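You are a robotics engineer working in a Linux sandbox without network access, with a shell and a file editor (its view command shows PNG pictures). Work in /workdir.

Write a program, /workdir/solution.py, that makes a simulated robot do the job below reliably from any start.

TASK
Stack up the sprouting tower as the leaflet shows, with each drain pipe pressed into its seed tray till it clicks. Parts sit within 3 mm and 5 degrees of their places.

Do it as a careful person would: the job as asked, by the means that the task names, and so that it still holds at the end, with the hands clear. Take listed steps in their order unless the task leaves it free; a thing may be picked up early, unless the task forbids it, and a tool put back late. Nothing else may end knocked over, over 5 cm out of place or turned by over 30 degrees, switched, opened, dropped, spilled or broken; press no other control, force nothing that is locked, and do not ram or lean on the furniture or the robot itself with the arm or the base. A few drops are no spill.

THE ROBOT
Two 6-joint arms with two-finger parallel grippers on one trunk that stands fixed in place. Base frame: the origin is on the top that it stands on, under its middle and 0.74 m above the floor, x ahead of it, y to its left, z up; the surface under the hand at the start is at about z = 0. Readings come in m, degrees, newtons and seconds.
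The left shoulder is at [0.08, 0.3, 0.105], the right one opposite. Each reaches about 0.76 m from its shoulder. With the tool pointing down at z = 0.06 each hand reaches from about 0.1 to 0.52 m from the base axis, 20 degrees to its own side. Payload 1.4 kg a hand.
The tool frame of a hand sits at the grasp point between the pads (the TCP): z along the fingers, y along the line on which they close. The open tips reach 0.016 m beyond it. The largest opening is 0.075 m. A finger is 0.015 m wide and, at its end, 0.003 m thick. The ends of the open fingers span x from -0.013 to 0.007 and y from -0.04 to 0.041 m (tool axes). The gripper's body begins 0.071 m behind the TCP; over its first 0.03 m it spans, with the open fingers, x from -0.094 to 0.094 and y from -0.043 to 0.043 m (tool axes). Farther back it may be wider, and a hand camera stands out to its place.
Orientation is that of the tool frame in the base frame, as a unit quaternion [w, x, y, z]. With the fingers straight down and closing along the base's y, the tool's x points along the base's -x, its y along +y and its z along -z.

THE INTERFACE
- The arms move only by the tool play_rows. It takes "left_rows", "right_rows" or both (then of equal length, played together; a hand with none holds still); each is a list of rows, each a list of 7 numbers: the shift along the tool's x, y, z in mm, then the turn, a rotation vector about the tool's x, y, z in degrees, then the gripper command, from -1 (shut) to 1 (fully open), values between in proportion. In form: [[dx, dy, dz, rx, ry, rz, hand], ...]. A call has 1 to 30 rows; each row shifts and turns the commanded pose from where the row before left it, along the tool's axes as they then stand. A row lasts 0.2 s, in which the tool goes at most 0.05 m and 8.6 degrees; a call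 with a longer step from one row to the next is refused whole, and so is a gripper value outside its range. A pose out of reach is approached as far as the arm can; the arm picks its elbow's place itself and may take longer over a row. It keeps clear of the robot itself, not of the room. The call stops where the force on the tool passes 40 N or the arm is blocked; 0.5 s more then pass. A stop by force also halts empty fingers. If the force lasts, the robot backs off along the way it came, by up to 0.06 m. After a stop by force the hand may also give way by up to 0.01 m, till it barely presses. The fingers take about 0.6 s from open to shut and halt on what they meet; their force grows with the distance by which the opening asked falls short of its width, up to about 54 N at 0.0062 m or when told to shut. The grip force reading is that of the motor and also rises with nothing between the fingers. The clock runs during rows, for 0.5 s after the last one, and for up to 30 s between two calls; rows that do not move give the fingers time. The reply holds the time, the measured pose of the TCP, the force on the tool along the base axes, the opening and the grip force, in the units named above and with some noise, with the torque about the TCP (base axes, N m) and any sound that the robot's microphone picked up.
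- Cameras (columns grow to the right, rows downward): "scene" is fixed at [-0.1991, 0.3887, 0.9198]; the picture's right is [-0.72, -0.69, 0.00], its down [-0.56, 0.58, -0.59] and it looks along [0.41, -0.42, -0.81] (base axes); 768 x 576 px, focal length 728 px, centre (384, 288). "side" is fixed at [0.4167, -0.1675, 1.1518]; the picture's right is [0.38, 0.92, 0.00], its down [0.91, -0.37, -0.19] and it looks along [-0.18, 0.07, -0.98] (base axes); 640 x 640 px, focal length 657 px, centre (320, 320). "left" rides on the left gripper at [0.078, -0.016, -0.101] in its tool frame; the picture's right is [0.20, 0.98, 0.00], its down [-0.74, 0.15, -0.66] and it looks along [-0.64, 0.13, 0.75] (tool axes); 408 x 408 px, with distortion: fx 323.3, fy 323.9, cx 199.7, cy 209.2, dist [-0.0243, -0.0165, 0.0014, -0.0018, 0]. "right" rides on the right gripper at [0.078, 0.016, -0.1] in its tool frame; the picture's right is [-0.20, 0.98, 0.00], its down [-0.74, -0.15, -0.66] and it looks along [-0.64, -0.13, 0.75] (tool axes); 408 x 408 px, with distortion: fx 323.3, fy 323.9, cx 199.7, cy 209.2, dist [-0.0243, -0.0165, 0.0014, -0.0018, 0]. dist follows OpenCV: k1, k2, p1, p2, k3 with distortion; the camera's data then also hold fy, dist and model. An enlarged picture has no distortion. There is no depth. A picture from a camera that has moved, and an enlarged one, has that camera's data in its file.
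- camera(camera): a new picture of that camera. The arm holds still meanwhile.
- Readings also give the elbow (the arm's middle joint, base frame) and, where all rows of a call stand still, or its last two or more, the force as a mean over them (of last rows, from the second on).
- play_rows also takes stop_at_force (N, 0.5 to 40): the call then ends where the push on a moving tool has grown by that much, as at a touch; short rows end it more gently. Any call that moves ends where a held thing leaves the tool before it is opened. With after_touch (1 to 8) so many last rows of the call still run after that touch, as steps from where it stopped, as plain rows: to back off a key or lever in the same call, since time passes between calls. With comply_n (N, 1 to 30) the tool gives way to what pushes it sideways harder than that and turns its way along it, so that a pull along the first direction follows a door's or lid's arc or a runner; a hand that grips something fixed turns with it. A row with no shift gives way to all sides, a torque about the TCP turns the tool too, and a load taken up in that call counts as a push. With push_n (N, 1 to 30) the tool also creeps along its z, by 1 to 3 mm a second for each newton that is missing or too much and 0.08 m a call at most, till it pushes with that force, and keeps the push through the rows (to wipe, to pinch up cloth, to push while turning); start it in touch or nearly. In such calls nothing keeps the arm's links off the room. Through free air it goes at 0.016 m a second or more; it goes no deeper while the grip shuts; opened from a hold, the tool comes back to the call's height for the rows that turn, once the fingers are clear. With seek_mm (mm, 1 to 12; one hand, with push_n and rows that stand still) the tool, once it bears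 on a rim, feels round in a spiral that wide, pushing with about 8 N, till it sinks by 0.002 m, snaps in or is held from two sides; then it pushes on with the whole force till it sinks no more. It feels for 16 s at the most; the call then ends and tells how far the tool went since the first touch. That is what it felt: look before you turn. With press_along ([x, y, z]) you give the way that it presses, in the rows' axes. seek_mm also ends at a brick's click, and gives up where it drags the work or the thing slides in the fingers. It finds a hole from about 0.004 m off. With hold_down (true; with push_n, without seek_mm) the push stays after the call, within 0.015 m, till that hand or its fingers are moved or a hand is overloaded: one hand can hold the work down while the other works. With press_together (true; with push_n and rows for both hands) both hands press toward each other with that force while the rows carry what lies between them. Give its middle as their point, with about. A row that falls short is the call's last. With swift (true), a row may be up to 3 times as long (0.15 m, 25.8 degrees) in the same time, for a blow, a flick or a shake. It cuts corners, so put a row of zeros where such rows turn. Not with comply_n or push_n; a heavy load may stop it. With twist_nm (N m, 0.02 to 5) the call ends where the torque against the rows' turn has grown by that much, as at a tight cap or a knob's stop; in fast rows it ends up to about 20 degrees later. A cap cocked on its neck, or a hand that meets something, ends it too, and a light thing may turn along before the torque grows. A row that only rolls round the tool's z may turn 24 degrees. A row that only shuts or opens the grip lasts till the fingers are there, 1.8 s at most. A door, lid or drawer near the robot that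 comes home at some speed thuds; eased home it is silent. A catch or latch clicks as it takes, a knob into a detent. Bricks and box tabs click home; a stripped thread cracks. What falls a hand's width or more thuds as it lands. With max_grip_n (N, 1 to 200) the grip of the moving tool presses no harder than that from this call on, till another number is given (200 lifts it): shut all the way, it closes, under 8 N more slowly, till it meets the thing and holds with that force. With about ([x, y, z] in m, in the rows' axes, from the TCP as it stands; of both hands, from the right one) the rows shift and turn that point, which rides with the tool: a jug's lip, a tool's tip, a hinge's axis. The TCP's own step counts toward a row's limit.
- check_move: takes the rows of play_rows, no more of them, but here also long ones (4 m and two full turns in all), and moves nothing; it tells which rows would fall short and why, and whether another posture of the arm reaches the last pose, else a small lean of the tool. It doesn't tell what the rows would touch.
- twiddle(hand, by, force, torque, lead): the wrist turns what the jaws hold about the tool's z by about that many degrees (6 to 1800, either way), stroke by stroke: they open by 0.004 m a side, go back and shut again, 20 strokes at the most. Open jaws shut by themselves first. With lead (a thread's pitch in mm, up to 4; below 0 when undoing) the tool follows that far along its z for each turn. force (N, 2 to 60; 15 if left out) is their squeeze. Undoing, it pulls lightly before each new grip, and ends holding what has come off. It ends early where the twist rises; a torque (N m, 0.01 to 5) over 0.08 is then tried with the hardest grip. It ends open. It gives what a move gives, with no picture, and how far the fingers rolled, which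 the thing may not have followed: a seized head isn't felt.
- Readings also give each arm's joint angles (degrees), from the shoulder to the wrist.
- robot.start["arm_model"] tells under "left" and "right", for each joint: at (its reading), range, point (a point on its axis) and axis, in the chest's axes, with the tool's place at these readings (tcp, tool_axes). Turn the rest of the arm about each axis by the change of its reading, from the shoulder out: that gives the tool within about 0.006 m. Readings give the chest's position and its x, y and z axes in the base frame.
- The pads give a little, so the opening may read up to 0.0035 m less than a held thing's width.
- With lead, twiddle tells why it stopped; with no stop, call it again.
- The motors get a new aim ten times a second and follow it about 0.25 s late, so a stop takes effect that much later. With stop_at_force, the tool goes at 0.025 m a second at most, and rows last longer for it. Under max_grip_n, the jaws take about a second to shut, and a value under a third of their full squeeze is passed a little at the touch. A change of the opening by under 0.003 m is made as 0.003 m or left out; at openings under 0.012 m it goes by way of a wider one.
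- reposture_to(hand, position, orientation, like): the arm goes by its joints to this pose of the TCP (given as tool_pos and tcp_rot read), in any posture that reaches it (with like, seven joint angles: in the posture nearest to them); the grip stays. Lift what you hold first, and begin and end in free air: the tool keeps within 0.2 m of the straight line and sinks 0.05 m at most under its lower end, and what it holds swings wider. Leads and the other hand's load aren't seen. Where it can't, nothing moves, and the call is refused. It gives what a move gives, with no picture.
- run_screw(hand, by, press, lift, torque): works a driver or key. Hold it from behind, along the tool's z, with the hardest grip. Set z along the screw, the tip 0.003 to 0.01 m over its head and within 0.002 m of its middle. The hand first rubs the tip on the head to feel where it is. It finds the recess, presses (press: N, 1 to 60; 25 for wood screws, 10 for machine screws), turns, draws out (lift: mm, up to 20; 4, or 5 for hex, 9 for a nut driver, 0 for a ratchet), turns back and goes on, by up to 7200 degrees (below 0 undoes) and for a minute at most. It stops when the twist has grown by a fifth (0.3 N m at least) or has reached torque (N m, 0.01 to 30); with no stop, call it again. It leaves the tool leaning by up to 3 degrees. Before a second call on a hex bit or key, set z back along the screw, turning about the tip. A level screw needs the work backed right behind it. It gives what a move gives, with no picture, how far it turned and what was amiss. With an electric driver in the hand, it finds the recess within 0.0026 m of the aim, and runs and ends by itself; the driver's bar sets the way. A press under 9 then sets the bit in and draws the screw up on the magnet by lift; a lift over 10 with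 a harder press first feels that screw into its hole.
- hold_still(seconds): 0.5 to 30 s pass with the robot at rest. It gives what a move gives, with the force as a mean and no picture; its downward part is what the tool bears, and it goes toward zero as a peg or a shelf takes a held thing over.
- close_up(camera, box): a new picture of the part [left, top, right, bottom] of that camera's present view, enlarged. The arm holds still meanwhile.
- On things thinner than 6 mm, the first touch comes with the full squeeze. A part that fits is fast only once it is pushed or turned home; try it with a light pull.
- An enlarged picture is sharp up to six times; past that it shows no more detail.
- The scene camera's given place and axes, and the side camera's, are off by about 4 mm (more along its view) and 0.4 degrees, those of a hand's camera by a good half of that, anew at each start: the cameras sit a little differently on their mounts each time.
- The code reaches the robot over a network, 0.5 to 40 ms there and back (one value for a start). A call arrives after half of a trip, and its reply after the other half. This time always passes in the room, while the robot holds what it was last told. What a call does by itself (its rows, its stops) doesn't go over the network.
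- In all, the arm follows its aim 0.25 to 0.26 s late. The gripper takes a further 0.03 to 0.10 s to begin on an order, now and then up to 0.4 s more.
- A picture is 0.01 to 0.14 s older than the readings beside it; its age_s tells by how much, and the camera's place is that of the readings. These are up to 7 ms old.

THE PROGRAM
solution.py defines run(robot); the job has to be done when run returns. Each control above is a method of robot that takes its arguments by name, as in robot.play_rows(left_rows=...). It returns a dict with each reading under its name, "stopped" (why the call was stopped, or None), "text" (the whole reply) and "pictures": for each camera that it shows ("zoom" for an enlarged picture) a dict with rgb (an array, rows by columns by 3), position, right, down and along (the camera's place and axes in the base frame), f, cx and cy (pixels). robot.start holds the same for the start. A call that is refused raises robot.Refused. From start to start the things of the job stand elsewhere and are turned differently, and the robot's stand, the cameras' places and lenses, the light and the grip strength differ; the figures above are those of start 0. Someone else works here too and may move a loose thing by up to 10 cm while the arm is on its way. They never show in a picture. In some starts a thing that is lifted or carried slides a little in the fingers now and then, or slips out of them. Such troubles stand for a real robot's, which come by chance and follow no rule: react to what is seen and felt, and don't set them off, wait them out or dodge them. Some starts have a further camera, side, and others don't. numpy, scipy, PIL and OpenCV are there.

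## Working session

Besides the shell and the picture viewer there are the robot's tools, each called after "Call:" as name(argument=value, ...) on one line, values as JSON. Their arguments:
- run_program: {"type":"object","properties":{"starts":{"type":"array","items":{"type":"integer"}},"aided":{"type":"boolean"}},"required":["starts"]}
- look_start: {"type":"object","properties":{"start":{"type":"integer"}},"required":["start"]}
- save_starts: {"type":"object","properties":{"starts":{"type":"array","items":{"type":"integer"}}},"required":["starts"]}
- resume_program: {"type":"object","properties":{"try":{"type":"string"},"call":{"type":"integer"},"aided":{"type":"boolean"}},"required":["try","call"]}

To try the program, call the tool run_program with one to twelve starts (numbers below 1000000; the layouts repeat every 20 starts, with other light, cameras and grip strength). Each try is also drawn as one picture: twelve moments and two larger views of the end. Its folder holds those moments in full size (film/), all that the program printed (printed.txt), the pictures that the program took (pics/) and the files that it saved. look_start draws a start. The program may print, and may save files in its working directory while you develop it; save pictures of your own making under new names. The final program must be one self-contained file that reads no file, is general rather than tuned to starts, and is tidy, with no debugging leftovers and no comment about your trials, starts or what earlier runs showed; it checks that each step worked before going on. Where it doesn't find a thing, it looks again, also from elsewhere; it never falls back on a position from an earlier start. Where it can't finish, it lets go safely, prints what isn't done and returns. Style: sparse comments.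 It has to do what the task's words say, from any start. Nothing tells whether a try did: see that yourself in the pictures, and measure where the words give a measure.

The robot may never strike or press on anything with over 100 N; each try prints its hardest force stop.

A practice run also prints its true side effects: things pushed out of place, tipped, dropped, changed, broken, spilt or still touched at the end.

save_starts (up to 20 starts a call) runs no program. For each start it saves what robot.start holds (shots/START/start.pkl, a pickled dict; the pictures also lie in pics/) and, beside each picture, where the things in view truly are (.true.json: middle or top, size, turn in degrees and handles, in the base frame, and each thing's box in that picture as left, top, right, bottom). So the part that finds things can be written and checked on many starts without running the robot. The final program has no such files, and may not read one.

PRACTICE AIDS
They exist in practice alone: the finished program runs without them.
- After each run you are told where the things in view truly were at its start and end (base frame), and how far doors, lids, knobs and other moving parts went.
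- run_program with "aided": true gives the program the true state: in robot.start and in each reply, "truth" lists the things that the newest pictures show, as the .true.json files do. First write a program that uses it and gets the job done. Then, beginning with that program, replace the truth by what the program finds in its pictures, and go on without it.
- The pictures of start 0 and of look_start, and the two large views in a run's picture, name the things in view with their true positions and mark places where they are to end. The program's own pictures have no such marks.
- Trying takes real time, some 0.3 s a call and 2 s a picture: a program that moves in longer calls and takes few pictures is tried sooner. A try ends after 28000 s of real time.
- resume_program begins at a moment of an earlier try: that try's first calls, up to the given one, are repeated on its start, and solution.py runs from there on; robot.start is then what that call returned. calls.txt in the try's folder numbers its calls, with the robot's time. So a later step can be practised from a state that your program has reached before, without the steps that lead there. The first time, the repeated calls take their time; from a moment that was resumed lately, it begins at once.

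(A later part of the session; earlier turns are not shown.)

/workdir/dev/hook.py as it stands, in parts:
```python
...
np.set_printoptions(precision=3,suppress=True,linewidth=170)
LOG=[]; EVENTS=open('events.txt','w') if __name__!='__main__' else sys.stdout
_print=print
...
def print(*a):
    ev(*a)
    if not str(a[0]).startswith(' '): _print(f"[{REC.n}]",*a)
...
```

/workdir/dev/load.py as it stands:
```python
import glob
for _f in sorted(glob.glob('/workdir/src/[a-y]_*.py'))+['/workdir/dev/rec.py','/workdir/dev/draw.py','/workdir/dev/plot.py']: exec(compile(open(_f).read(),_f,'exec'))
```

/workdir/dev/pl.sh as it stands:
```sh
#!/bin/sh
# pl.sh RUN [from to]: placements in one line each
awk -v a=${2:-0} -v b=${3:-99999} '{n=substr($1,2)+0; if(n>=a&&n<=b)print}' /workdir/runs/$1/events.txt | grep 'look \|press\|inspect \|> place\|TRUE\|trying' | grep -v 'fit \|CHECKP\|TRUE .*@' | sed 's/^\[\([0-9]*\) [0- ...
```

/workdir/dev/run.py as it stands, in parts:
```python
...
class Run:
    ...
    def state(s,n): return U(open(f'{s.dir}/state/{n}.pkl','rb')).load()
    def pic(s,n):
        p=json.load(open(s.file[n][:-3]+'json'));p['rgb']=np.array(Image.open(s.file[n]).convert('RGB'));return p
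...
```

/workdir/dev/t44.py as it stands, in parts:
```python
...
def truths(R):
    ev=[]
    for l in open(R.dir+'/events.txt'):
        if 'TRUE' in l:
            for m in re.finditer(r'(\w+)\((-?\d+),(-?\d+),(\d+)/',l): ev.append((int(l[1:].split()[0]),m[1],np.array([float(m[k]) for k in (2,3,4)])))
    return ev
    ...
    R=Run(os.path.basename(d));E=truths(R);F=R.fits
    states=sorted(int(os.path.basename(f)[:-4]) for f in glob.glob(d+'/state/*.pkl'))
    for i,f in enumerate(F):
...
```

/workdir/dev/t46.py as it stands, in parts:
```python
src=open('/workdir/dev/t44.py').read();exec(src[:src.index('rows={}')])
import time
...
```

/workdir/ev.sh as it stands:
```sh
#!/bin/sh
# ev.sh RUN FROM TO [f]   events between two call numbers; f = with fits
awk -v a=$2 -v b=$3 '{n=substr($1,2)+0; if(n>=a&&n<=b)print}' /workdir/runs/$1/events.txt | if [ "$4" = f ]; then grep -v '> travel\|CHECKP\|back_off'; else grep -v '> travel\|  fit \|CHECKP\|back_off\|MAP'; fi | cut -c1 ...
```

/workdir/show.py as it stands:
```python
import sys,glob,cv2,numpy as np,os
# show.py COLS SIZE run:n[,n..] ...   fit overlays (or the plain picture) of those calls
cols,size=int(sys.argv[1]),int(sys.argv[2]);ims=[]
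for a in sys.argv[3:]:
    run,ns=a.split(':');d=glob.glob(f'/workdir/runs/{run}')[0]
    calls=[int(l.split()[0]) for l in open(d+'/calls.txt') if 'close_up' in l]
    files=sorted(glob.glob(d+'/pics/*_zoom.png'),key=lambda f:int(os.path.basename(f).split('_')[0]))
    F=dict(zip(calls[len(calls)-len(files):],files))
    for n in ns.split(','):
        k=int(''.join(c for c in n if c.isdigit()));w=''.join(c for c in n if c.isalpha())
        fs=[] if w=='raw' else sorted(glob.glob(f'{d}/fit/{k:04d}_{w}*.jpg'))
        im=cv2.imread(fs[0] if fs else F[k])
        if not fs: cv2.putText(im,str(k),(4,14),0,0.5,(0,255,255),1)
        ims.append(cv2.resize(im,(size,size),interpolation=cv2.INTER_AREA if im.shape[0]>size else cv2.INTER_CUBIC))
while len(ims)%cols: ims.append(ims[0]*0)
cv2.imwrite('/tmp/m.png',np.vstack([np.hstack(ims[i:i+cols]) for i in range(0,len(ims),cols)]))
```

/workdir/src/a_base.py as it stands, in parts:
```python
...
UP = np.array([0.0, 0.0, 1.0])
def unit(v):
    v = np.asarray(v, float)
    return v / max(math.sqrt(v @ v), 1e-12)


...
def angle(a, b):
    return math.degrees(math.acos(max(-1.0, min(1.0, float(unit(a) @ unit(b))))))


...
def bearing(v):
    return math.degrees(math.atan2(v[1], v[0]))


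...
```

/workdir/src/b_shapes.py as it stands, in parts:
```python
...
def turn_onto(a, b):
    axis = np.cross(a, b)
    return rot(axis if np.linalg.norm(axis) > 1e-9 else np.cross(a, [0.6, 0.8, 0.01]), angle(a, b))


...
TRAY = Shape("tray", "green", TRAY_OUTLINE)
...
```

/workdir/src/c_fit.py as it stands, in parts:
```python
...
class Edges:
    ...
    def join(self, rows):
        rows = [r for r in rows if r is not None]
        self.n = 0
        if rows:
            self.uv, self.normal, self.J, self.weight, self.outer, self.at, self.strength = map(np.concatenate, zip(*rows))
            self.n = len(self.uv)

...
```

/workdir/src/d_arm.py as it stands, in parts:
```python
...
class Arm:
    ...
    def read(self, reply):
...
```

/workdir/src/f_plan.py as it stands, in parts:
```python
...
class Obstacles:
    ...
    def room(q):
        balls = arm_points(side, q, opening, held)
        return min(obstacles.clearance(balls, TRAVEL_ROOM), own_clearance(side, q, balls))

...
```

```bash
cd /workdir && sed -i "s/'look \\\\|press/'look \\\\|stack \\\\|press/" dev/pl.sh && cat > dev/pl2.py <<'E'
import sys,re
for run in sys.argv[1:]:
    run,*rng=run.split(':');a,b=(map(int,rng) if rng else (0,99999));out=[];cur=None;last={}
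    for l in open(f'/workdir/runs/{run}/events.txt'):
        if l[0]!='[': continue
        n=int(l[1:].split()[0]);t=l.split('] ',1)[1].strip()
        if not a<=n<=b: continue
        if t.startswith('> place'): cur=[f'{n} {t.split()[2][0]}'];out.append(cur);pend={};continue
        if cur is None: continue
        if t.startswith('TRUE'):
            for m in re.finditer(r'(\w+)\((-?\d+),(-?\d+),(\d+)/(\d+)',t):
                z=int(m[4]);v=f'{m[1][0]}({m[2]},{m[3]},{z}/{m[5]})'.replace('-0','0')
                pend[m[1],z if m[1]=='tray' and z in (62,102) else 0]=v
        elif t.startswith(('look','stack','inspect','press')) or 'trying' in t:
            if t.startswith('press') and 'True' not in t: continue
            cur+=list(pend.values());pend={};cur.append(re.sub(' +',' ',t.replace('look ','').replace(' True','').replace('press','P'))+';')
            if t.startswith('inspect') or 'trying' in t: cur.append(f'<{n}');cur=None
    print(run)
    for c in out: print(' '.join(c))
E
python3 dev/pl2.py 017_start20 017_start24
```

```text
017_start20
69 r t(-1,3,105/2) stack 69 [0. 0. 0.]; t(-3,-2,81/4) 1.3 19.6 3.7; t(-3,-2,74/2) 1.7 12.0 1.9; t(-1,-1,74/2) 0.6 12.8 2.3; t(0,0,63/0) 2.4 2.0 0.2; t(-1,0,63/1) t(-1,0,62/0) 1.6 2.3 0.5; 2.1 1.9 0.4; t(-1,0,62/0) inspect tray 0.75 0.7 -1.1 0.2; <122
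170 r p(-2,5,78/5) 5.3 18.6 4.1; p(-3,2,70/3) 2.8 11.3 1.6; p(-1,0,68/2) 0.1 9.6 1.2; p(-1,0,61/1) 0.3 2.4 0.5; p(-1,-1,59/1) t(-1,-1,62/0) P 20 [-1.5 -0.7 -3.7]; t(-1,0,62/0) p(-1,0,59/0) inspect pipe 0.69 0.2 0.1 0.2; <208
226 r m(-4,0,112/9) 2.4 54.0 8.4; m(-2,-1,101/7) 0.6 42.8 6.7; m(-2,-1,88/4) 0.3 29.1 4.3; m(-1,-1,78/2) 1.2 18.1 2.4; m(-2,0,77/2) 0.7 18.0 2.2; m(-1,0,64/1) 0.2 4.3 0.7; m(-1,0,59/0) inspect mesh 0.82 0.4 -0.6 0.4; <289
315 r b(-3,-2,99/5) 1.2 35.3 5.4; b(-2,-2,86/2) 1.1 23.0 2.7; b(-1,-1,89/3) 0.5 25.2 3.4; b(-1,0,79/1) 0.6 16.0 1.4; b(-2,0,70/1) 0.4 6.6 1.0; b(-2,0,64/0) inspect bell 0.76 0.4 0.4 0.6; <359
391 r t(-9,-4,139/1) stack 130 [ 1. 0.5 -0. ]; t(-7,-5,125/5) 6.1 23.4 4.9; t(-5,-4,111/2) 4.6 9.6 1.6; t(-3,-5,113/2) 4.8 11.5 2.0; t(-3,-1,115/3) t(-1,-1,62/0) p(-1,-1,59/0) 1.3 14.6 3.2; t(-4,-2,114/3) 0.9 13.3 2.7; t(-3,0,103/0) t(-1,0,62/0) p(-1,0,59/0) m(-2,0,59/0) 2.0 1.6 0.3; t(-3,0,102/0) 2.2 1.5 0.3; t(-4,1,103/1) m(-2,0,60/1) b(-2,0,64/1) p(-2,0,59/1) 1.3 2.5 0.9; t(-3,0,102/0) m(-2,0,59/0) b(-2,0,64/0) t(-2,0,62/0) p(-2,0,59/0) inspect tray 0.67 1.7 2.0 0.2; <464
522 r p(-2,2,116/5) 1.8 17.4 4.7; p(-2,1,108/3) 1.2 9.1 1.9; p(-3,0,109/3) 0.3 10.5 1.6; p(-2,0,102/1) t(-2,0,102/0) 0.1 2.8 0.3; t(-1,0,62/0) p(-2,0,99/0) P 20 [-1.3 -0.7 -4.5]; inspect pipe 0.69 0.2 -0.4 0.1; <563
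580 r m(-5,-1,152/10) 1.9 53.9 9.7; m(-4,-2,144/8) 1.4 45.7 7.9; m(-3,-1,143/8) 0.5 44.8 8.2; m(-3,0,128/5) 0.7 28.7 4.9; m(-3,1,117/2) 0.7 17.6 2.2; m(-3,1,103/1) 1.1 3.7 1.3; 0.9 3.7 1.3; m(-3,1,99/0) inspect mesh 0.82 0.8 -0.1 0.1; <633
660 r b(-7,-1,139/6) 2.4 35.7 6.0; b(-5,0,126/3) 1.4 22.4 3.2; b(-3,-2,128/3) 2.0 24.9 3.6; b(-4,-1,127/3) 0.9 23.9 3.4; b(-4,1,128/3) 1.5 24.2 3.5; b(-3,-1,128/3) 0.9 24.5 3.4; b(-3,0,129/3) 1.0 25.4 3.5; b(-3,1,119/0) 0.8 15.8 0.4; b(-3,2,111/2) 0.8 7.0 2.1; b(-3,0,104/0) inspect bell 0.80 0.5 0.3 0.4; <727
785 r t(-10,1,177/1) stack 153 [ 1.5 -0.7 -0.1]; t(-6,-2,163/5) 2.9 20.6 4.6; t(-5,-1,153/3) 3.0 10.5 2.2; t(-3,-2,155/3) 0.1 11.6 3.2; t(-2,-2,145/1) m(-3,0,99/0) t(-2,-1,102/0) b(-2,-1,104/0) p(-2,-1,99/0) 0.6 -0.2 0.6; t(-2,-2,142/0) inspect tray 0.72 1.0 -1.3 0.5; <827
873 r p(-2,0,158/6) 2.5 19.3 5.3; p(-3,-2,150/3) 0.4 11.1 2.2; p(-2,-1,141/1) t(-2,-1,142/0) 0.5 1.5 0.7; p(-2,-1,139/1) P 20 [-1.5 0.4 -3. ]; p(-2,-1,139/0) inspect pipe 0.71 0.1 0.1 0.2; <911
928 r m(-7,-4,192/11) 3.4 53.4 10.7; m(-3,-2,182/8) 0.4 43.4 8.2; m(-2,-2,170/5) 0.7 31.7 5.1; m(-2,-1,157/1) 1.1 17.4 1.0; m(-3,-2,157/1) 0.7 17.8 1.0; m(-3,-1,143/3) 0.5 3.5 3.3; m(-3,-1,139/0) inspect mesh 0.81 0.8 -0.4 0.2; <990
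1014 l b(-7,0,167/1) 3.6 23.8 1.2; b(-3,0,168/1) 0.8 24.1 1.4; b(-3,-2,166/2) 1.0 22.3 2.0; b(-3,-1,167/2) 0.8 23.5 2.2; b(-4,0,161/1) m(-4,-1,139/0) 0.3 17.4 1.3; b(-3,-1,150/1) m(-4,-1,139/0) 0.1 6.5 1.5; m(-3,-2,139/0) b(-2,-1,144/0) inspect bell 0.64 0.9 1.0 0.7; <1082
1100 r l(-5,0,205/1) stack 212 [ 1.8 0.5 -0. ]; l(-6,-2,195/5) 3.1 20.2 5.2; l(-5,-2,186/3) 1.9 10.6 2.6; l(-3,-1,189/3) 1.3 13.3 3.2; l(-4,-3,189/3) 0.7 12.7 2.9; l(-2,-2,178/0) 1.3 0.6 0.4; 0.6 0.3 0.5; l(-2,-2,174/0) inspect lid 0.65 1.8 -1.2 0.3; <1149
017_start24
69 r t(-8,0,97/4) stack 61 [0. 0. 0.]; t(0,-2,80/3) 1.8 18.4 2.4; t(-1,-3,73/1) 2.3 12.0 1.4; t(-1,0,73/2) 0.5 12.5 1.8; t(0,0,64/0) 2.0 3.5 0.4; t(0,0,62/0) 0.8 2.7 0.9; inspect tray 0.69 0.1 1.6 0.5; <104
123 r p(2,-4,75/3) 4.3 16.1 2.5; p(0,-1,70/2) 1.0 11.2 1.0; p(0,0,70/2) 0.3 10.5 0.9; p(0,0,60/1) 0.4 0.8 0.5; p(0,0,59/1) P 16 [-0.7 -0.2 -3.1]; p(0,0,59/0) inspect pipe 0.68 0.5 -0.2 0.1; <158
174 r m(-1,-1,107/6) 0.6 49.1 7.3; m(-1,-1,101/4) 0.4 43.6 5.5; m(-1,-1,89/1) 1.1 29.5 1.7; m(-1,0,89/1) 0.9 29.6 1.4; m(0,0,77/1) 0.4 17.2 0.8; m(0,0,63/3) 0.3 3.8 3.2; m(0,0,59/0) inspect mesh 0.85 0.5 -0.7 0.3; <225
242 r b(0,-3,93/3) 2.4 29.7 3.1; b(-1,-1,87/2) 1.0 23.8 2.1; b(-1,0,87/2) 0.5 23.8 2.2; b(0,0,79/0) 0.2 15.9 1.0; b(0,-1,70/1) 0.9 6.8 1.0; 0.9 6.5 1.3; 0.8 6.4 1.2; m(0,2,59/0) b(0,1,64/0) inspect bell 0.64 1.1 0.4 0.6; <293
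310 r t(4,-1,130/4) stack 130 [ 0.5 -0.6 0. ]; t(-3,-4,120/2) 3.7 18.3 2.8; t(-3,-3,111/1) 3.8 10.3 1.3; t(-1,0,113/2) 0.9 13.0 2.2; t(0,-1,103/1) 2.3 3.8 0.6; 3.0 4.7 0.7; t(-4,0,108/2) m(-2,1,59/0) t(-1,0,62/0) b(-1,0,64/0) p(-1,0,59/0) 0.5 10.7 1.8; t(-5,-1,111/2) 1.4 13.3 2.4; t(-4,0,111/2) 1.0 14.0 2.6; t(-4,-1,111/2) 0.4 14.0 2.6; t(-3,-1,109/2) 1.5 13.3 2.4; t(-5,-1,110/2) 0.3 14.5 2.2; t(-1,0,103/1) the tray did not go down to its seat; trying again; <418
421 r t(2,-6,133/4) stack 129 [ 0.6 1.1 -0. ]; t(-1,-2,124/4) 1.6 21.2 3.9; t(-1,-2,115/2) 0.4 12.4 2.3; t(-1,-2,105/1) m(-1,1,59/0) b(-1,0,64/0) t(-1,-1,62/0) p(-1,-1,59/0) 0.9 1.1 0.5; t(-1,-2,102/0) inspect tray 0.66 1.0 0.5 0.4; <450
494 r p(4,-3,117/5) 5.5 17.5 4.1; p(0,-2,112/3) 1.7 12.7 2.5; p(-1,-2,110/3) 0.3 11.2 1.9; p(-1,-2,101/1) t(-1,-2,102/0) 0.5 2.4 0.8; p(-1,-2,99/1) P 20 [-0.6 -0.4 -4.8]; p(-1,-2,99/0) inspect pipe 0.64 0.6 0.2 0.2; <534
550 r m(-3,-5,150/8) 2.9 52.2 8.8; m(-2,-4,140/5) 1.8 40.8 4.8; m(-3,-2,142/7) 0.6 44.2 6.5; m(-2,-3,129/4) 0.8 30.6 4.1; m(-1,-2,117/2) 1.1 17.7 2.2; m(-1,-2,115/2) 0.7 15.4 1.9; m(-1,-2,104/1) 0.5 5.1 1.0; m(-2,-2,99/0) inspect mesh 0.90 0.5 -0.8 0.4; <601
618 r b(-1,-5,136/4) 2.7 32.9 4.8; b(-2,-4,126/2) 1.5 22.4 2.4; b(-2,-3,127/1) 0.5 23.5 2.1; b(-2,-2,120/0) 0.1 16.4 0.8; b(-1,-2,110/2) 0.1 6.2 1.7; b(-1,-2,104/0) m(-1,-2,99/0) inspect bell 0.72 0.3 0.3 0.5; <654
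700 r t(-1,-10,172/3) stack 182 [ 0.9 1.4 -0. ]; t(-3,-2,160/3) 1.1 16.9 3.3; t(-3,0,156/3) 1.9 12.5 2.6; t(-2,-1,156/3) 1.1 13.0 2.6; t(-1,-2,156/3) 1.2 12.7 2.5; t(-2,-2,158/2) 1.1 12.5 2.0; t(-2,-1,159/3) 2.0 14.1 2.6; t(-3,-3,159/2) 0.6 13.7 2.2; t(-1,-2,148/1) 1.0 2.2 0.7; t(-2,-2,146/1) 0.6 0.8 0.8; t(-1,-2,142/0) inspect tray 0.65 0.7 -1.4 0.2; <767
890 r p(2,-6,158/4) 5.3 18.5 3.8; p(-1,-4,150/3) 1.9 10.7 1.7; p(-2,-3,148/2) 1.1 9.2 1.2; p(-2,-1,149/3) 1.0 10.0 1.8; p(-2,-2,149/3) 0.5 10.0 1.8; p(0,-2,141/1) 0.7 2.2 0.9; p(-1,-2,139/1) P 20 [-0.3 -0.8 -3.9]; p(-1,-2,139/0) inspect pipe 0.67 0.7 -0.1 0.4; <937
955 r m(-3,-3,191/9) 1.0 53.1 8.8; m(-1,-3,179/6) 0.9 39.8 5.7; m(-3,-2,184/7) 1.2 44.7 6.7; m(-2,-3,183/7) 0.5 43.9 7.0; m(-2,-3,169/4) 0.4 29.6 4.6; m(0,-2,156/2) 1.4 16.8 2.4; m(-2,-3,154/2) 0.6 14.9 1.9; m(-2,-2,145/1) 0.0 5.7 0.9; m(-2,-2,139/0) inspect mesh 0.84 0.3 -0.9 0.7; <1030
1049 r b(-1,-5,178/4) 2.6 34.9 4.9; b(-1,-2,168/2) 1.5 24.4 2.9; b(-2,-3,168/2) 0.4 24.3 3.0; b(-2,-2,159/1) 0.2 15.2 1.6; b(-2,-3,150/1) 0.5 7.6 0.7; b(-1,-2,144/0) m(-2,-1,139/0) inspect bell 0.68 0.7 0.1 1.1; <1099
1118 r l(3,-5,209/3) stack 171 [ 0.9 1.6 -0. ]; l(-1,-3,192/4) 0.4 18.2 3.7; l(-2,-3,186/2) 1.6 11.5 2.2; l(-1,-2,187/3) 0.7 11.8 2.7; l(-1,-3,179/1) 0.4 2.2 1.1; l(-1,-3,174/0) inspect lid 0.78 0.7 -0.6 0.1; <1153
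```

```bash
cd /workdir && cat > dev/t48.py <<'E'
src=open('/workdir/dev/t44.py').read();exec(src[:src.index('rows={}')])
def cases(pat):
  for d in sorted(glob.glob(f'/workdir/runs/{pat}')):
    R=Run(os.path.basename(d));E=truths(R);F=R.fits
    states=sorted(int(os.path.basename(f)[:-4]) for f in glob.glob(d+'/state/*.pkl'))
    for i,f in enumerate(F):
        if f['caller']=='watch' and f['plain'] and F[i+1]['caller']=='look':
            n=f['n'][-1];s0=max(s for s in states if s<=n);job=R.state(s0);tier=sum(b.shape is TRAY for b in job.room.tower);bz=(23,62,102,142)[tier]
            seen,base=f['out'],f['others'][0]
            tb=[v for k,nm,v in E if k<=n and nm=='tray' and v[2]==bz][-1] if tier else np.array([0,0,23.])
            th=[v for k,nm,v in E if k<=n and nm==seen.shape.name and v[2]>bz+30 and k>s0]
            if not th: continue
            M=turn_onto(base.axis,UP);ray=M@(base.middle-R.views[n][0][:3,3]);h=unit(ray*[1,1,0]);A=np.array([h,np.cross(UP,h),UP])
            yield dict(R=R,run=d[-2:],s0=s0,n=n,tier=tier,seen=seen,base=base,true=th[-1]-tb,M=M,A=A,ray=ray,f=f,guess=F[i-1]['guess'])
def err(c,seen,base=None):
    base=base or c['base'];return c['A']@(turn_onto(base.axis,UP)@(seen.middle-base.middle)*1e3-c['true'])
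if __name__=='__main__':
  last=None
  for c in cases(sys.argv[1]):
    if (c['run'],c['s0'])!=last: print(f"\n{c['run']} {c['s0']} t{c['tier']} brg {bearing(c['ray']):.0f} rise {90-angle(-c['ray'],UP):.0f} d {np.linalg.norm(c['ray']):.2f}",end=' ');last=(c['run'],c['s0'])
    e=err(c,c['seen']);print(f"{c['n']}:{c['true'][2]:.0f}[{e[0]:.1f} {e[1]:.1f} {e[2]:.1f}]",end=' ')
E
python3 dev/t48.py '017*'
```

```text
20 69 t0 brg -46 rise 38 d 0.32 79:58[-0.0 0.8 0.6] 82:51[0.2 1.1 -0.0] 86:51[0.2 0.9 0.8] 103:40[1.6 1.8 1.0] 111:40[0.4 2.4 1.3] 119:40[2.1 2.4 0.9] 
20 391 t1 brg -107 rise 36 d 0.34 402:63[0.4 0.6 0.3] 405:49[-0.1 1.1 0.5] 416:51[0.4 1.4 0.5] 427:53[-0.0 2.9 1.6] 430:52[0.3 2.4 1.2] 448:41[0.4 4.2 0.6] 454:40[0.4 4.4 1.5] 461:41[-0.3 4.7 1.4] 
20 785 t2 brg -120 rise 37 d 0.36 796:61[0.7 0.9 -0.5] 799:51[0.4 0.2 -0.5] 810:53[-0.3 0.8 -1.4] 824:43[0.6 0.7 -3.2] 
20 1100 t3 brg -54 rise 32 d 0.34 1111:53[0.4 1.0 -0.9] 1114:44[0.5 1.9 -1.4] 1124:47[1.1 1.8 -1.8] 1130:47[0.7 2.1 -2.3] 1142:36[0.5 2.6 -3.4] 1146:36[0.8 1.8 -3.7] 
21 112 t0 brg -101 rise 42 d 0.41 122:61[0.3 -0.0 -0.6] 125:50[0.1 0.7 0.7] 129:52[-0.6 1.2 0.3] 146:40[0.5 2.3 1.0] 154:40[-0.8 2.2 1.7] 162:40[-0.2 3.5 1.9] 
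21 413 t1 brg -73 rise 38 d 0.31 424:62[-0.0 0.5 -0.5] 427:54[-0.0 0.6 -1.2] 437:43[-0.8 0.7 -1.6] 440:43[-1.0 1.1 -1.8] 
21 716 t2 brg -86 rise 31 d 0.41 727:59[1.5 1.0 -1.6] 730:50[1.6 0.4 -2.2] 735:56[1.3 0.8 -2.1] 749:46[1.2 1.0 -5.6] 753:46[0.3 1.2 -5.5] 759:46[-0.0 0.5 -5.3] 
21 780 t2 brg -87 rise 31 d 0.38 791:61[0.8 0.0 -1.3] 794:51[1.3 0.4 -1.1] 801:54[0.7 0.8 -1.7] 815:44[0.8 0.8 -3.6] 818:44[0.2 1.5 -4.0] 
21 1095 t3 brg -30 rise 27 d 0.30 1106:50[1.9 0.2 0.1] 1109:45[1.6 0.4 0.3] 1112:45[1.1 0.3 0.7] 1124:33[1.9 0.8 1.6] 1132:33[2.3 0.7 2.4] 1140:33[2.7 1.0 2.7] 
24 69 t0 brg -49 rise 24 d 0.36 79:57[0.2 -0.3 0.4] 82:50[-0.4 0.1 1.0] 86:50[0.5 0.5 1.4] 95:41[1.7 0.5 1.5] 101:39[0.4 0.4 2.7] 
24 310 t1 brg -34 rise 41 d 0.28 321:58[0.3 0.2 0.2] 324:49[0.8 -0.1 1.3] 331:51[1.9 0.4 2.0] 347:41[2.7 1.0 2.8] 359:41[3.2 1.6 3.7] 362:46[2.8 1.2 4.7] 368:49[2.1 1.5 4.3] 372:49[2.1 1.1 5.0] 375:49[2.2 1.8 4.9] 394:47[3.0 1.4 6.3] 399:48[3.7 1.8 6.5] 
24 421 t1 brg -54 rise 32 d 0.28 434:62[0.0 0.5 -0.9] 437:53[-1.7 1.1 -0.6] 447:43[-0.9 1.9 -1.9] 
24 700 t2 brg -43 rise 31 d 0.39 711:58[1.3 -0.0 -1.2] 714:54[1.7 -0.1 -1.5] 718:54[0.9 0.1 -1.0] 723:54[1.4 0.2 -1.4] 729:56[0.7 -0.4 -3.5] 740:57[1.1 1.5 -3.0] 744:57[0.8 1.5 -3.3] 758:46[1.1 1.5 -3.8] 764:44[1.3 2.3 -3.2] 
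24 1118 t3 brg -40 rise 32 d 0.34 1129:50[-0.6 0.3 0.2] 1132:44[-0.7 0.6 -0.5] 1139:45[0.2 0.8 -1.2] 1150:37[-0.5 1.6 -2.8] 
26 58 t0 brg -38 rise 27 d 0.37 68:58[0.0 1.0 0.6] 71:50[-0.5 0.9 0.8] 76:51[0.5 0.4 0.9] 89:39[0.4 0.4 2.6] 92:39[-0.0 0.4 2.7] 
26 315 t1 brg -108 rise 38 d 0.38 326:61[0.5 0.3 -0.9] 329:51[-0.0 0.5 -0.3] 336:53[-0.3 0.8 0.2] 353:43[0.5 2.2 -0.1] 360:42[-0.2 2.1 -0.1] 364:42[-0.6 1.8 0.5] 
26 603 t2 brg -108 rise 31 d 0.40 614:64[2.0 0.8 -1.7] 617:54[0.8 0.8 -2.1] 622:55[1.0 0.5 -2.1] 632:45[0.7 0.5 -3.1] 
28 72 t0 brg -106 rise 22 d 0.35 82:57[-0.7 0.3 -0.3] 85:49[-0.8 0.2 0.0] 92:53[-1.2 1.4 0.1] 112:40[-3.2 2.3 0.5] 120:40[-1.9 3.9 0.6] 128:40[-2.1 4.1 0.5] 131:49[-2.0 4.0 0.4] 142:51[-2.4 4.9 0.1] 146:52[-2.4 5.1 -0.8] 161:53[-2.5 5.4 -0.5] 
28 174 t0 brg -103 rise 26 d 0.36 186:60[-0.5 -0.5 0.1] 189:52[-0.8 0.2 0.2] 193:51[-0.7 1.0 0.3] 207:40[2.3 2.0 -0.4] 214:41[1.0 2.5 -0.0] 222:41[1.1 2.5 0.6] 
28 545 t1 brg -119 rise 22 d 0.36 556:60[0.1 -0.3 -0.1] 559:50[-0.1 -0.1 -0.1] 565:52[-0.4 1.0 0.2] 576:40[1.1 2.4 -0.1] 580:41[1.3 2.0 -0.5] 
29 69 t0 brg 59 rise 35 d 0.30 78:51[0.4 -0.2 0.5] 81:47[0.4 -0.5 -0.1] 90:52[-0.0 -0.6 1.5] 95:52[0.0 -1.3 1.2] 99:52[-0.1 -1.5 1.7] 105:49[0.6 -1.6 1.4] 115:53[0.6 -2.2 2.1] 140:40[0.8 -3.3 3.4] 153:44[0.7 -3.3 3.5] 161:49[1.1 -3.9 3.9] 190:46[-0.1 -3.7 5.0] 
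29 207 t0 brg 8 rise 36 d 0.31 218:56[1.3 -0.4 -0.5] 221:54[0.6 -0.5 0.1] 232:53[0.6 -0.2 0.7] 235:51[0.8 -0.3 1.5] 249:41[1.3 0.4 2.2] 
29 530 t1 brg 38 rise 33 d 0.30 541:57[-0.1 -0.1 -0.7] 544:54[0.9 -0.3 0.0] 563:40[1.3 -0.4 0.8] 
29 853 t2 brg -82 rise 35 d 0.36 864:63[1.8 0.3 -1.0] 867:49[1.0 0.5 -0.2] 878:51[1.1 1.4 1.1] 883:53[1.4 1.7 0.7] 893:52[1.1 2.0 2.0] 907:40[0.7 2.0 2.8] 
```

```bash
cd /workdir && cat > /tmp/t.py <<'E'
exec(open('/workdir/dev/run.py').read())
R=Run('017_start24')
for e in R.log:
    if 312<=e['n']<=400 and e['n']%4==0 or 312<=e['n']<=322:
        r=e['r'];print(e['n'],list(e['args'])[0],r['time_s'],np.round(np.array(r['left_tool_pos'])*1e3,1),np.array(r['left_joint angles'])[[0,1,3,4,5,6]])
print(R.log[5]['r'].keys())
for n in (321,324,331,347,399): print(n,R.pic(n)['position'],R.pic(n)['along'])
E
python3 /tmp/t.py
```

```text
312 left_rows 316.6 [135.6 507.1 197.2] [-70.  -18.3 103.2  74.2  89.7  -0.4]
313 left_rows 321.4 [388.3 268.3 176.6] [ -3.4 -14.5 113.7  42.4  82.5  42.4]
314 left_rows 325.7 [235.  -55.8 184.7] [ 52.1 -11.9 123.2  16.3  76.5  76.7]
319 right_rows 328.7 [234.7 -55.8 184.2] [ 52.1 -11.9 123.3  16.3  76.5  76.7]
322 right_rows 330.4 [234.5 -56.  184.1] [ 52.2 -11.9 123.3  16.3  76.5  76.7]
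328 right_rows 333.5 [234.2 -56.  183.7] [ 52.2 -11.9 123.3  16.2  76.5  76.7]
332 right_rows 335.2 [234.1 -56.  183.4] [ 52.2 -11.9 123.4  16.2  76.5  76.7]
336 right_rows 338.1 [233.9 -56.  183.1] [ 52.2 -11.9 123.4  16.2  76.4  76.7]
340 right_rows 341.0 [233.7 -56.1 182.7] [ 52.3 -11.9 123.5  16.2  76.4  76.7]
344 right_rows 343.9 [233.5 -56.1 182.4] [ 52.3 -11.8 123.5  16.2  76.4  76.7]
348 right_rows 345.6 [233.3 -55.9 182.1] [ 52.3 -11.8 123.5  16.2  76.4  76.7]
352 right_rows 348.5 [233.1 -55.9 181.8] [ 52.3 -11.8 123.6  16.2  76.4  76.8]
356 right_rows 351.4 [232.8 -55.8 181.6] [ 52.3 -11.8 123.6  16.2  76.4  76.8]
360 right_rows 354.0 [232.7 -55.8 181.4] [ 52.3 -11.8 123.6  16.1  76.4  76.8]
364 right_rows 355.8 [232.6 -55.8 181.3] [ 52.4 -11.8 123.6  16.1  76.4  76.8]
376 right_rows 360.7 [232.5 -55.9 180.9] [ 52.4 -11.8 123.7  16.1  76.4  76.8]
380 right_rows 363.6 [232.4 -55.9 180.7] [ 52.4 -11.8 123.7  16.1  76.4  76.8]
384 right_rows 366.5 [232.3 -55.9 180.5] [ 52.4 -11.8 123.7  16.1  76.4  76.8]
388 right_rows 369.4 [232.2 -56.1 180.2] [ 52.4 -11.7 123.8  16.1  76.4  76.8]
392 right_rows 373.3 [232.  -56.1 179.9] [ 52.4 -11.7 123.8  16.1  76.4  76.8]
396 right_rows 375.0 [232.  -56.2 179.8] [ 52.4 -11.7 123.8  16.1  76.4  76.8]
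400 right_rows 376.7 [232.1 -56.1 179.5] [ 52.4 -11.7 123.8  16.1  76.4  76.8]
dict_keys(['stopped', 'text', 'time_s', 'left_tool_pos', 'left_tcp_rot', 'left_ft_force', 'left_mean force', 'left_torque', 'left_grip_width', 'left_gripper_force', 'left_joint angles', 'left_elbow', 'right_tool_pos', 'right_tcp_rot', 'right_ft_force', 'right_mean force', 'right_torque', 'right_grip_width', 'right_gripper_force', 'right_joint angles', 'right_elbow', "left joints allow a turn about the tool's z of", 'chest position', 'chest axes', 'truth'])
321 [0.1355, -0.0154, 0.2524] [0.8018, -0.2812, -0.5271]
324 [0.1354, -0.0154, 0.2523] [0.8015, -0.2812, -0.5276]
331 [0.1348, -0.0157, 0.2519] [0.8009, -0.2812, -0.5285]
347 [0.1344, -0.0154, 0.2512] [0.7994, -0.2813, -0.5307]
399 [0.1334, -0.0156, 0.2495] [0.7963, -0.282, -0.5352]
```

```bash
cd /workdir && W=170 ./ev.sh 017_start26 640 720 f | grep -v 'look\b' | head -90
```

```text
[642 642s] > sight left pipe@[ 0.338 -0.003  0.016]/99,28
[644 642s]      fit sight pipe 0.72 n57 d3.20 moved [ 3.4  0.3 -3.6] 2.7
[644 642s]      fit sight pipe 0.80 n60 d0.96 moved [-0. -0.  0.] 0.5
[644 642s]      fit sight pipe 0.80 n59 d0.96 moved [-0. -0. -0.] 0.1
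[645 642s]      fit sight pipe 0.13 n137 d2.69 moved [-1.8  9.5 -1.1] 2.6
[645 642s]      fit sight pipe 0.22 n139 d0.90 moved [ 0.  -0.1 -0.1] 0.7
[645 642s]      fit sight pipe 0.80 n61 d0.95 moved [-0.  0. -0.] 0.2
[646 642s]      fit sight pipe 0.65 n55 d3.29 moved [ 3.5  0.5 -3.4] 2.7
[646 642s]      fit sight pipe 0.80 n59 d0.96 moved [-0.1 -0.1 -0. ] 0.5
[646 642s]      fit sight pipe 0.80 n59 d0.96 moved [-0.  -0.  -0.1] 0.1
[646 642s] the pipe has gone from its place; trying again
[646 642s] > survey (pipe) <function Job.fetch.
[651 642s] > choose pipe
[651 642s] < choose (pipe@[ 0.341 -0.017  0.016]/99,29 left hold19) cpu 0.3
[654 648s] > sight left pipe@[ 0.339 -0.003  0.016]/99,29
[656 648s]      fit sight pipe 0.79 n97 d1.98 moved [ 3.6  0.5 -3.5] 3.9
[656 648s]      fit sight pipe 0.81 n97 d0.90 moved [-0. -0. -0.] 0.1
[656 648s]      fit sight pipe 0.81 n97 d0.90 moved [-0.  -0.  -0.1] 0.0
[656 648s] < sight pipe@[0.35  0.001 0.012]/102,26 cpu 0.5
[656 648s] the pipe lies otherwise than thought; trying again
[656 648s] > survey (pipe) <function Job.fetch.
[658 648s] > choose pipe
[658 648s] < choose (pipe@[ 0.352 -0.014  0.016]/102,26 left hold20) cpu 0.3
[662 660s] > sight left pipe@[0.347 0.006 0.016]/102,26
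[664 660s]      fit sight pipe 0.81 n212 d0.53 moved [ 2.7  0.5 -8.3] 2.2
[664 660s]      fit sight pipe 0.81 n211 d0.48 moved [ 0.   0.  -0.1] 0.0
[664 660s]      fit sight pipe 0.81 n211 d0.48 moved [ 0.  0. -0.] 0.0
[664 660s] < sight pipe@[0.349 0.007 0.007]/100,27 cpu 0.7
[664 660s] the pipe lies otherwise than thought; trying again
[664 660s] > survey (pipe) <function Job.fetch.
[666 660s] > choose pipe
[666 660s] < choose (pipe@[ 0.353 -0.013  0.016]/100,27 right hold21) cpu 0.3
[672 683s] > sight right pipe@[ 0.362 -0.005  0.016]/100,27
[674 683s]      fit sight pipe 0.77 n201 d0.53 moved [-1.5  0.2  2.9] 3.3
[674 683s]      fit sight pipe 0.77 n201 d0.47 moved [-0. -0.  0.] 0.0
[674 683s]      fit sight pipe 0.77 n201 d0.47 moved [-0. -0.  0.] 0.0
[674 683s] < sight pipe@[ 0.353 -0.008  0.019]/98,29 cpu 0.7
[675 684s] > close_in right pipe@[ 0.353 -0.008  0.019]/98,29
[677 687s]      fit close_in pipe 0.77 n198 d0.33 moved [-0.4  1.6  0.7] 0.2
[684 692s]      fit close_in pipe 0.75 n197 d0.31 moved [-0.4  0.7 -0.2] 0.1
[688 696s]      fit close_in pipe 0.67 n195 d0.28 moved [-0.6 -0.4 -1.1] 0.2
[689 697s]     TRUE pipe@[ 0.351 -0.009  0.015]/99
[691 699s]      fit check_load pipe 0.63 n153 d0.47 moved [ 0.2 -0.3 -0.2] 0.6
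[691 699s] > hand_over right
[691 699s] > meeting right left
[691 699s] < meeting ([ 65.822 -16.157 154.223 -56.799  -3.153   9.982] hold9 [-0.017  0.004  0.025]) cpu 0.2
[694 707s]      fit check_load pipe 0.68 n153 d0.44 moved [0.1 0.2 0.2] 0.4
[699 717s]      fit hand_over pipe 0.15 n228 d1.27 moved [-0.7 -0.7  2.9] 14.2
[699 717s]      fit hand_over pipe 0.21 n227 d0.74 moved [-0.2 -0.2  0.3] 2.3
[699 717s]      fit hand_over pipe 0.29 n246 d0.92 moved [ 3.7 -3.8  1.2] 15.9
[699 717s]      fit hand_over pipe 0.30 n248 d0.66 moved [-0.2  0.1 -0. ] 2.0
[699 717s]      fit hand_over pipe 0.32 n167 d0.89 moved [-0.1  0.  -0.1] 0.1
[699 717s] the pipe can't be seen in the other hand; trying again
[699 717s] > survey (basin) <function Job.add.<l
[701 717s] > hand_over right
[701 717s] > meeting right left
[701 717s] < meeting ([ 73.031 -34.665 140.684  -3.595 -11.411  28.984] hold9 [-0.017  0.004  0.026]) cpu 0.2
[703 722s]      fit check_load pipe 0.68 n153 d0.43 moved [0.1 0.2 0.1] 0.1
[707 726s]      fit hand_over pipe 0.28 n230 d0.89 moved [-0.   9.1  3.6] 20.8
[707 726s]      fit hand_over pipe 0.35 n234 d0.59 moved [ 0.6  1.4 -0.9] 3.0
[707 726s]      fit hand_over pipe 0.15 n237 d1.30 moved [ 4.7 -2.2 -0.4] 12.5
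[707 726s]      fit hand_over pipe 0.19 n243 d0.82 moved [ 0.   0.2 -0. ] 0.8
[707 726s]      fit hand_over pipe 0.39 n180 d0.81 moved [-0.9 -1.6 -0.1] 3.7
[707 726s] the pipe can't be seen in the other hand; trying again
[707 726s] > survey (basin) <function Job.add.<l
[709 726s] > hand_over right
[709 726s] > meeting right left
[709 726s] < meeting ([ 60.649 -31.479 157.991 -43.992   0.414   7.062] hold9 [-0.017  0.004  0.027]) cpu 0.2
[711 730s]      fit check_load pipe 0.65 n153 d0.44 moved [0. 0. 0.] 0.2
[715 734s]      fit hand_over pipe 0.17 n232 d1.45 moved [3.1 0.6 0.6] 13.4
[715 734s]      fit hand_over pipe 0.20 n228 d0.78 moved [ 0.1 -0.1 -0.1] 0.9
[715 734s]      fit hand_over pipe 0.21 n246 d0.99 moved [-1.9 -3.2  6.7] 11.3
[715 734s]      fit hand_over pipe 0.23 n246 d0.60 moved [-0.   0.1  0.5] 0.4
[715 734s]      fit hand_over pipe 0.28 n189 d1.06 moved [0.6 0.2 1.8] 2.0
[715 734s] the pipe can't be seen in the other hand; trying again
[715 734s] Not done: the pipe
[719 753s]     TRUE pipe@[ 0.494 -0.512  0.018]/60
[719 753s] SOUND heard: thud, thud
[719 753s] STOP stopped in row 10 (right hand): the held thing left the tool; the commanded pose is now the measured one
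[720 754s]     TRUE pipe@[ 0.508 -0.55   0.008]/99
```

```bash
cd /workdir && python3 show.py 4 350 017_start26:643raw,644raw,655raw,663raw,697raw,698raw,699raw,706raw,707raw,714raw,715raw,711raw
```

```text
Traceback (most recent call last):
  File "/workdir/show.py", line 12, in <module>
    im=cv2.imread(fs[0] if fs else F[k])
                                   ~^^^
KeyError: 697
```

View /tmp/m.png

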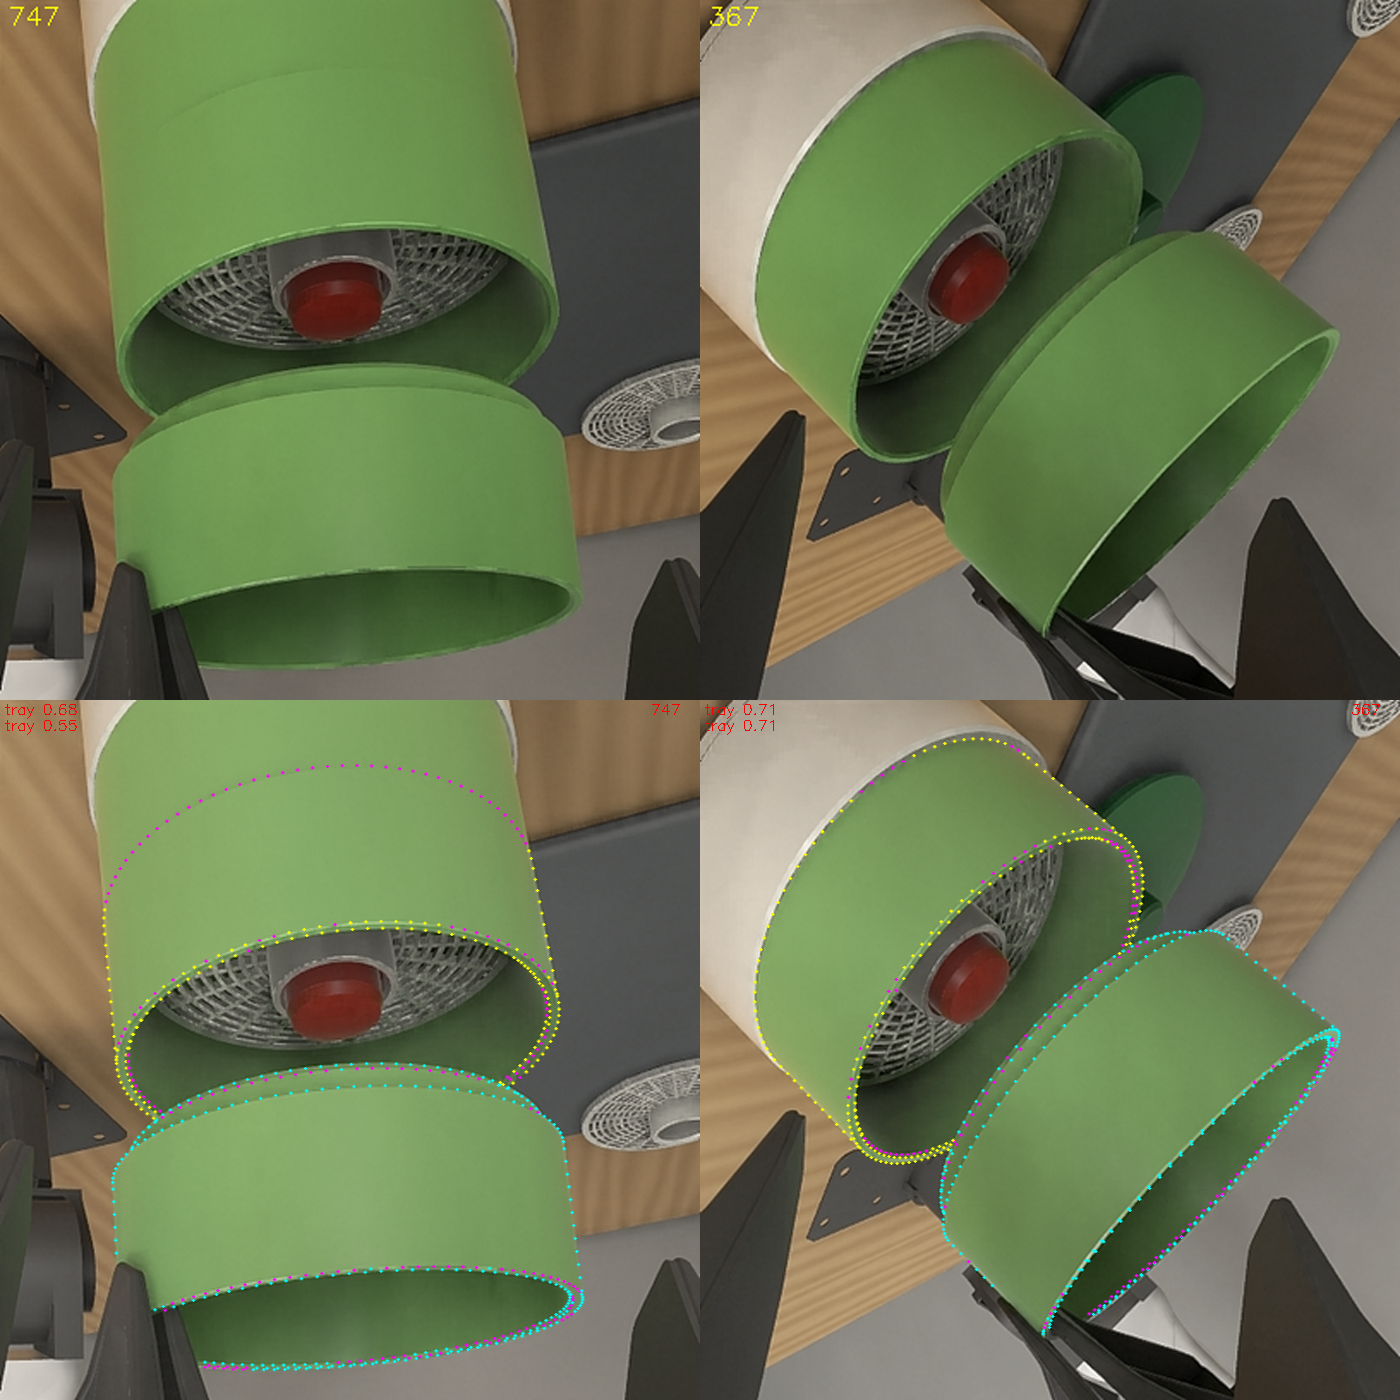

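```bash
cd /workdir && python3 show.py 4 350 017_start26:643raw,644raw,655raw,663raw,698raw,699raw,706raw,707raw,714raw,715raw,711raw 017_start28:259raw,267raw,275raw,283raw 017_start21:850raw
```

```text
(no output)
```

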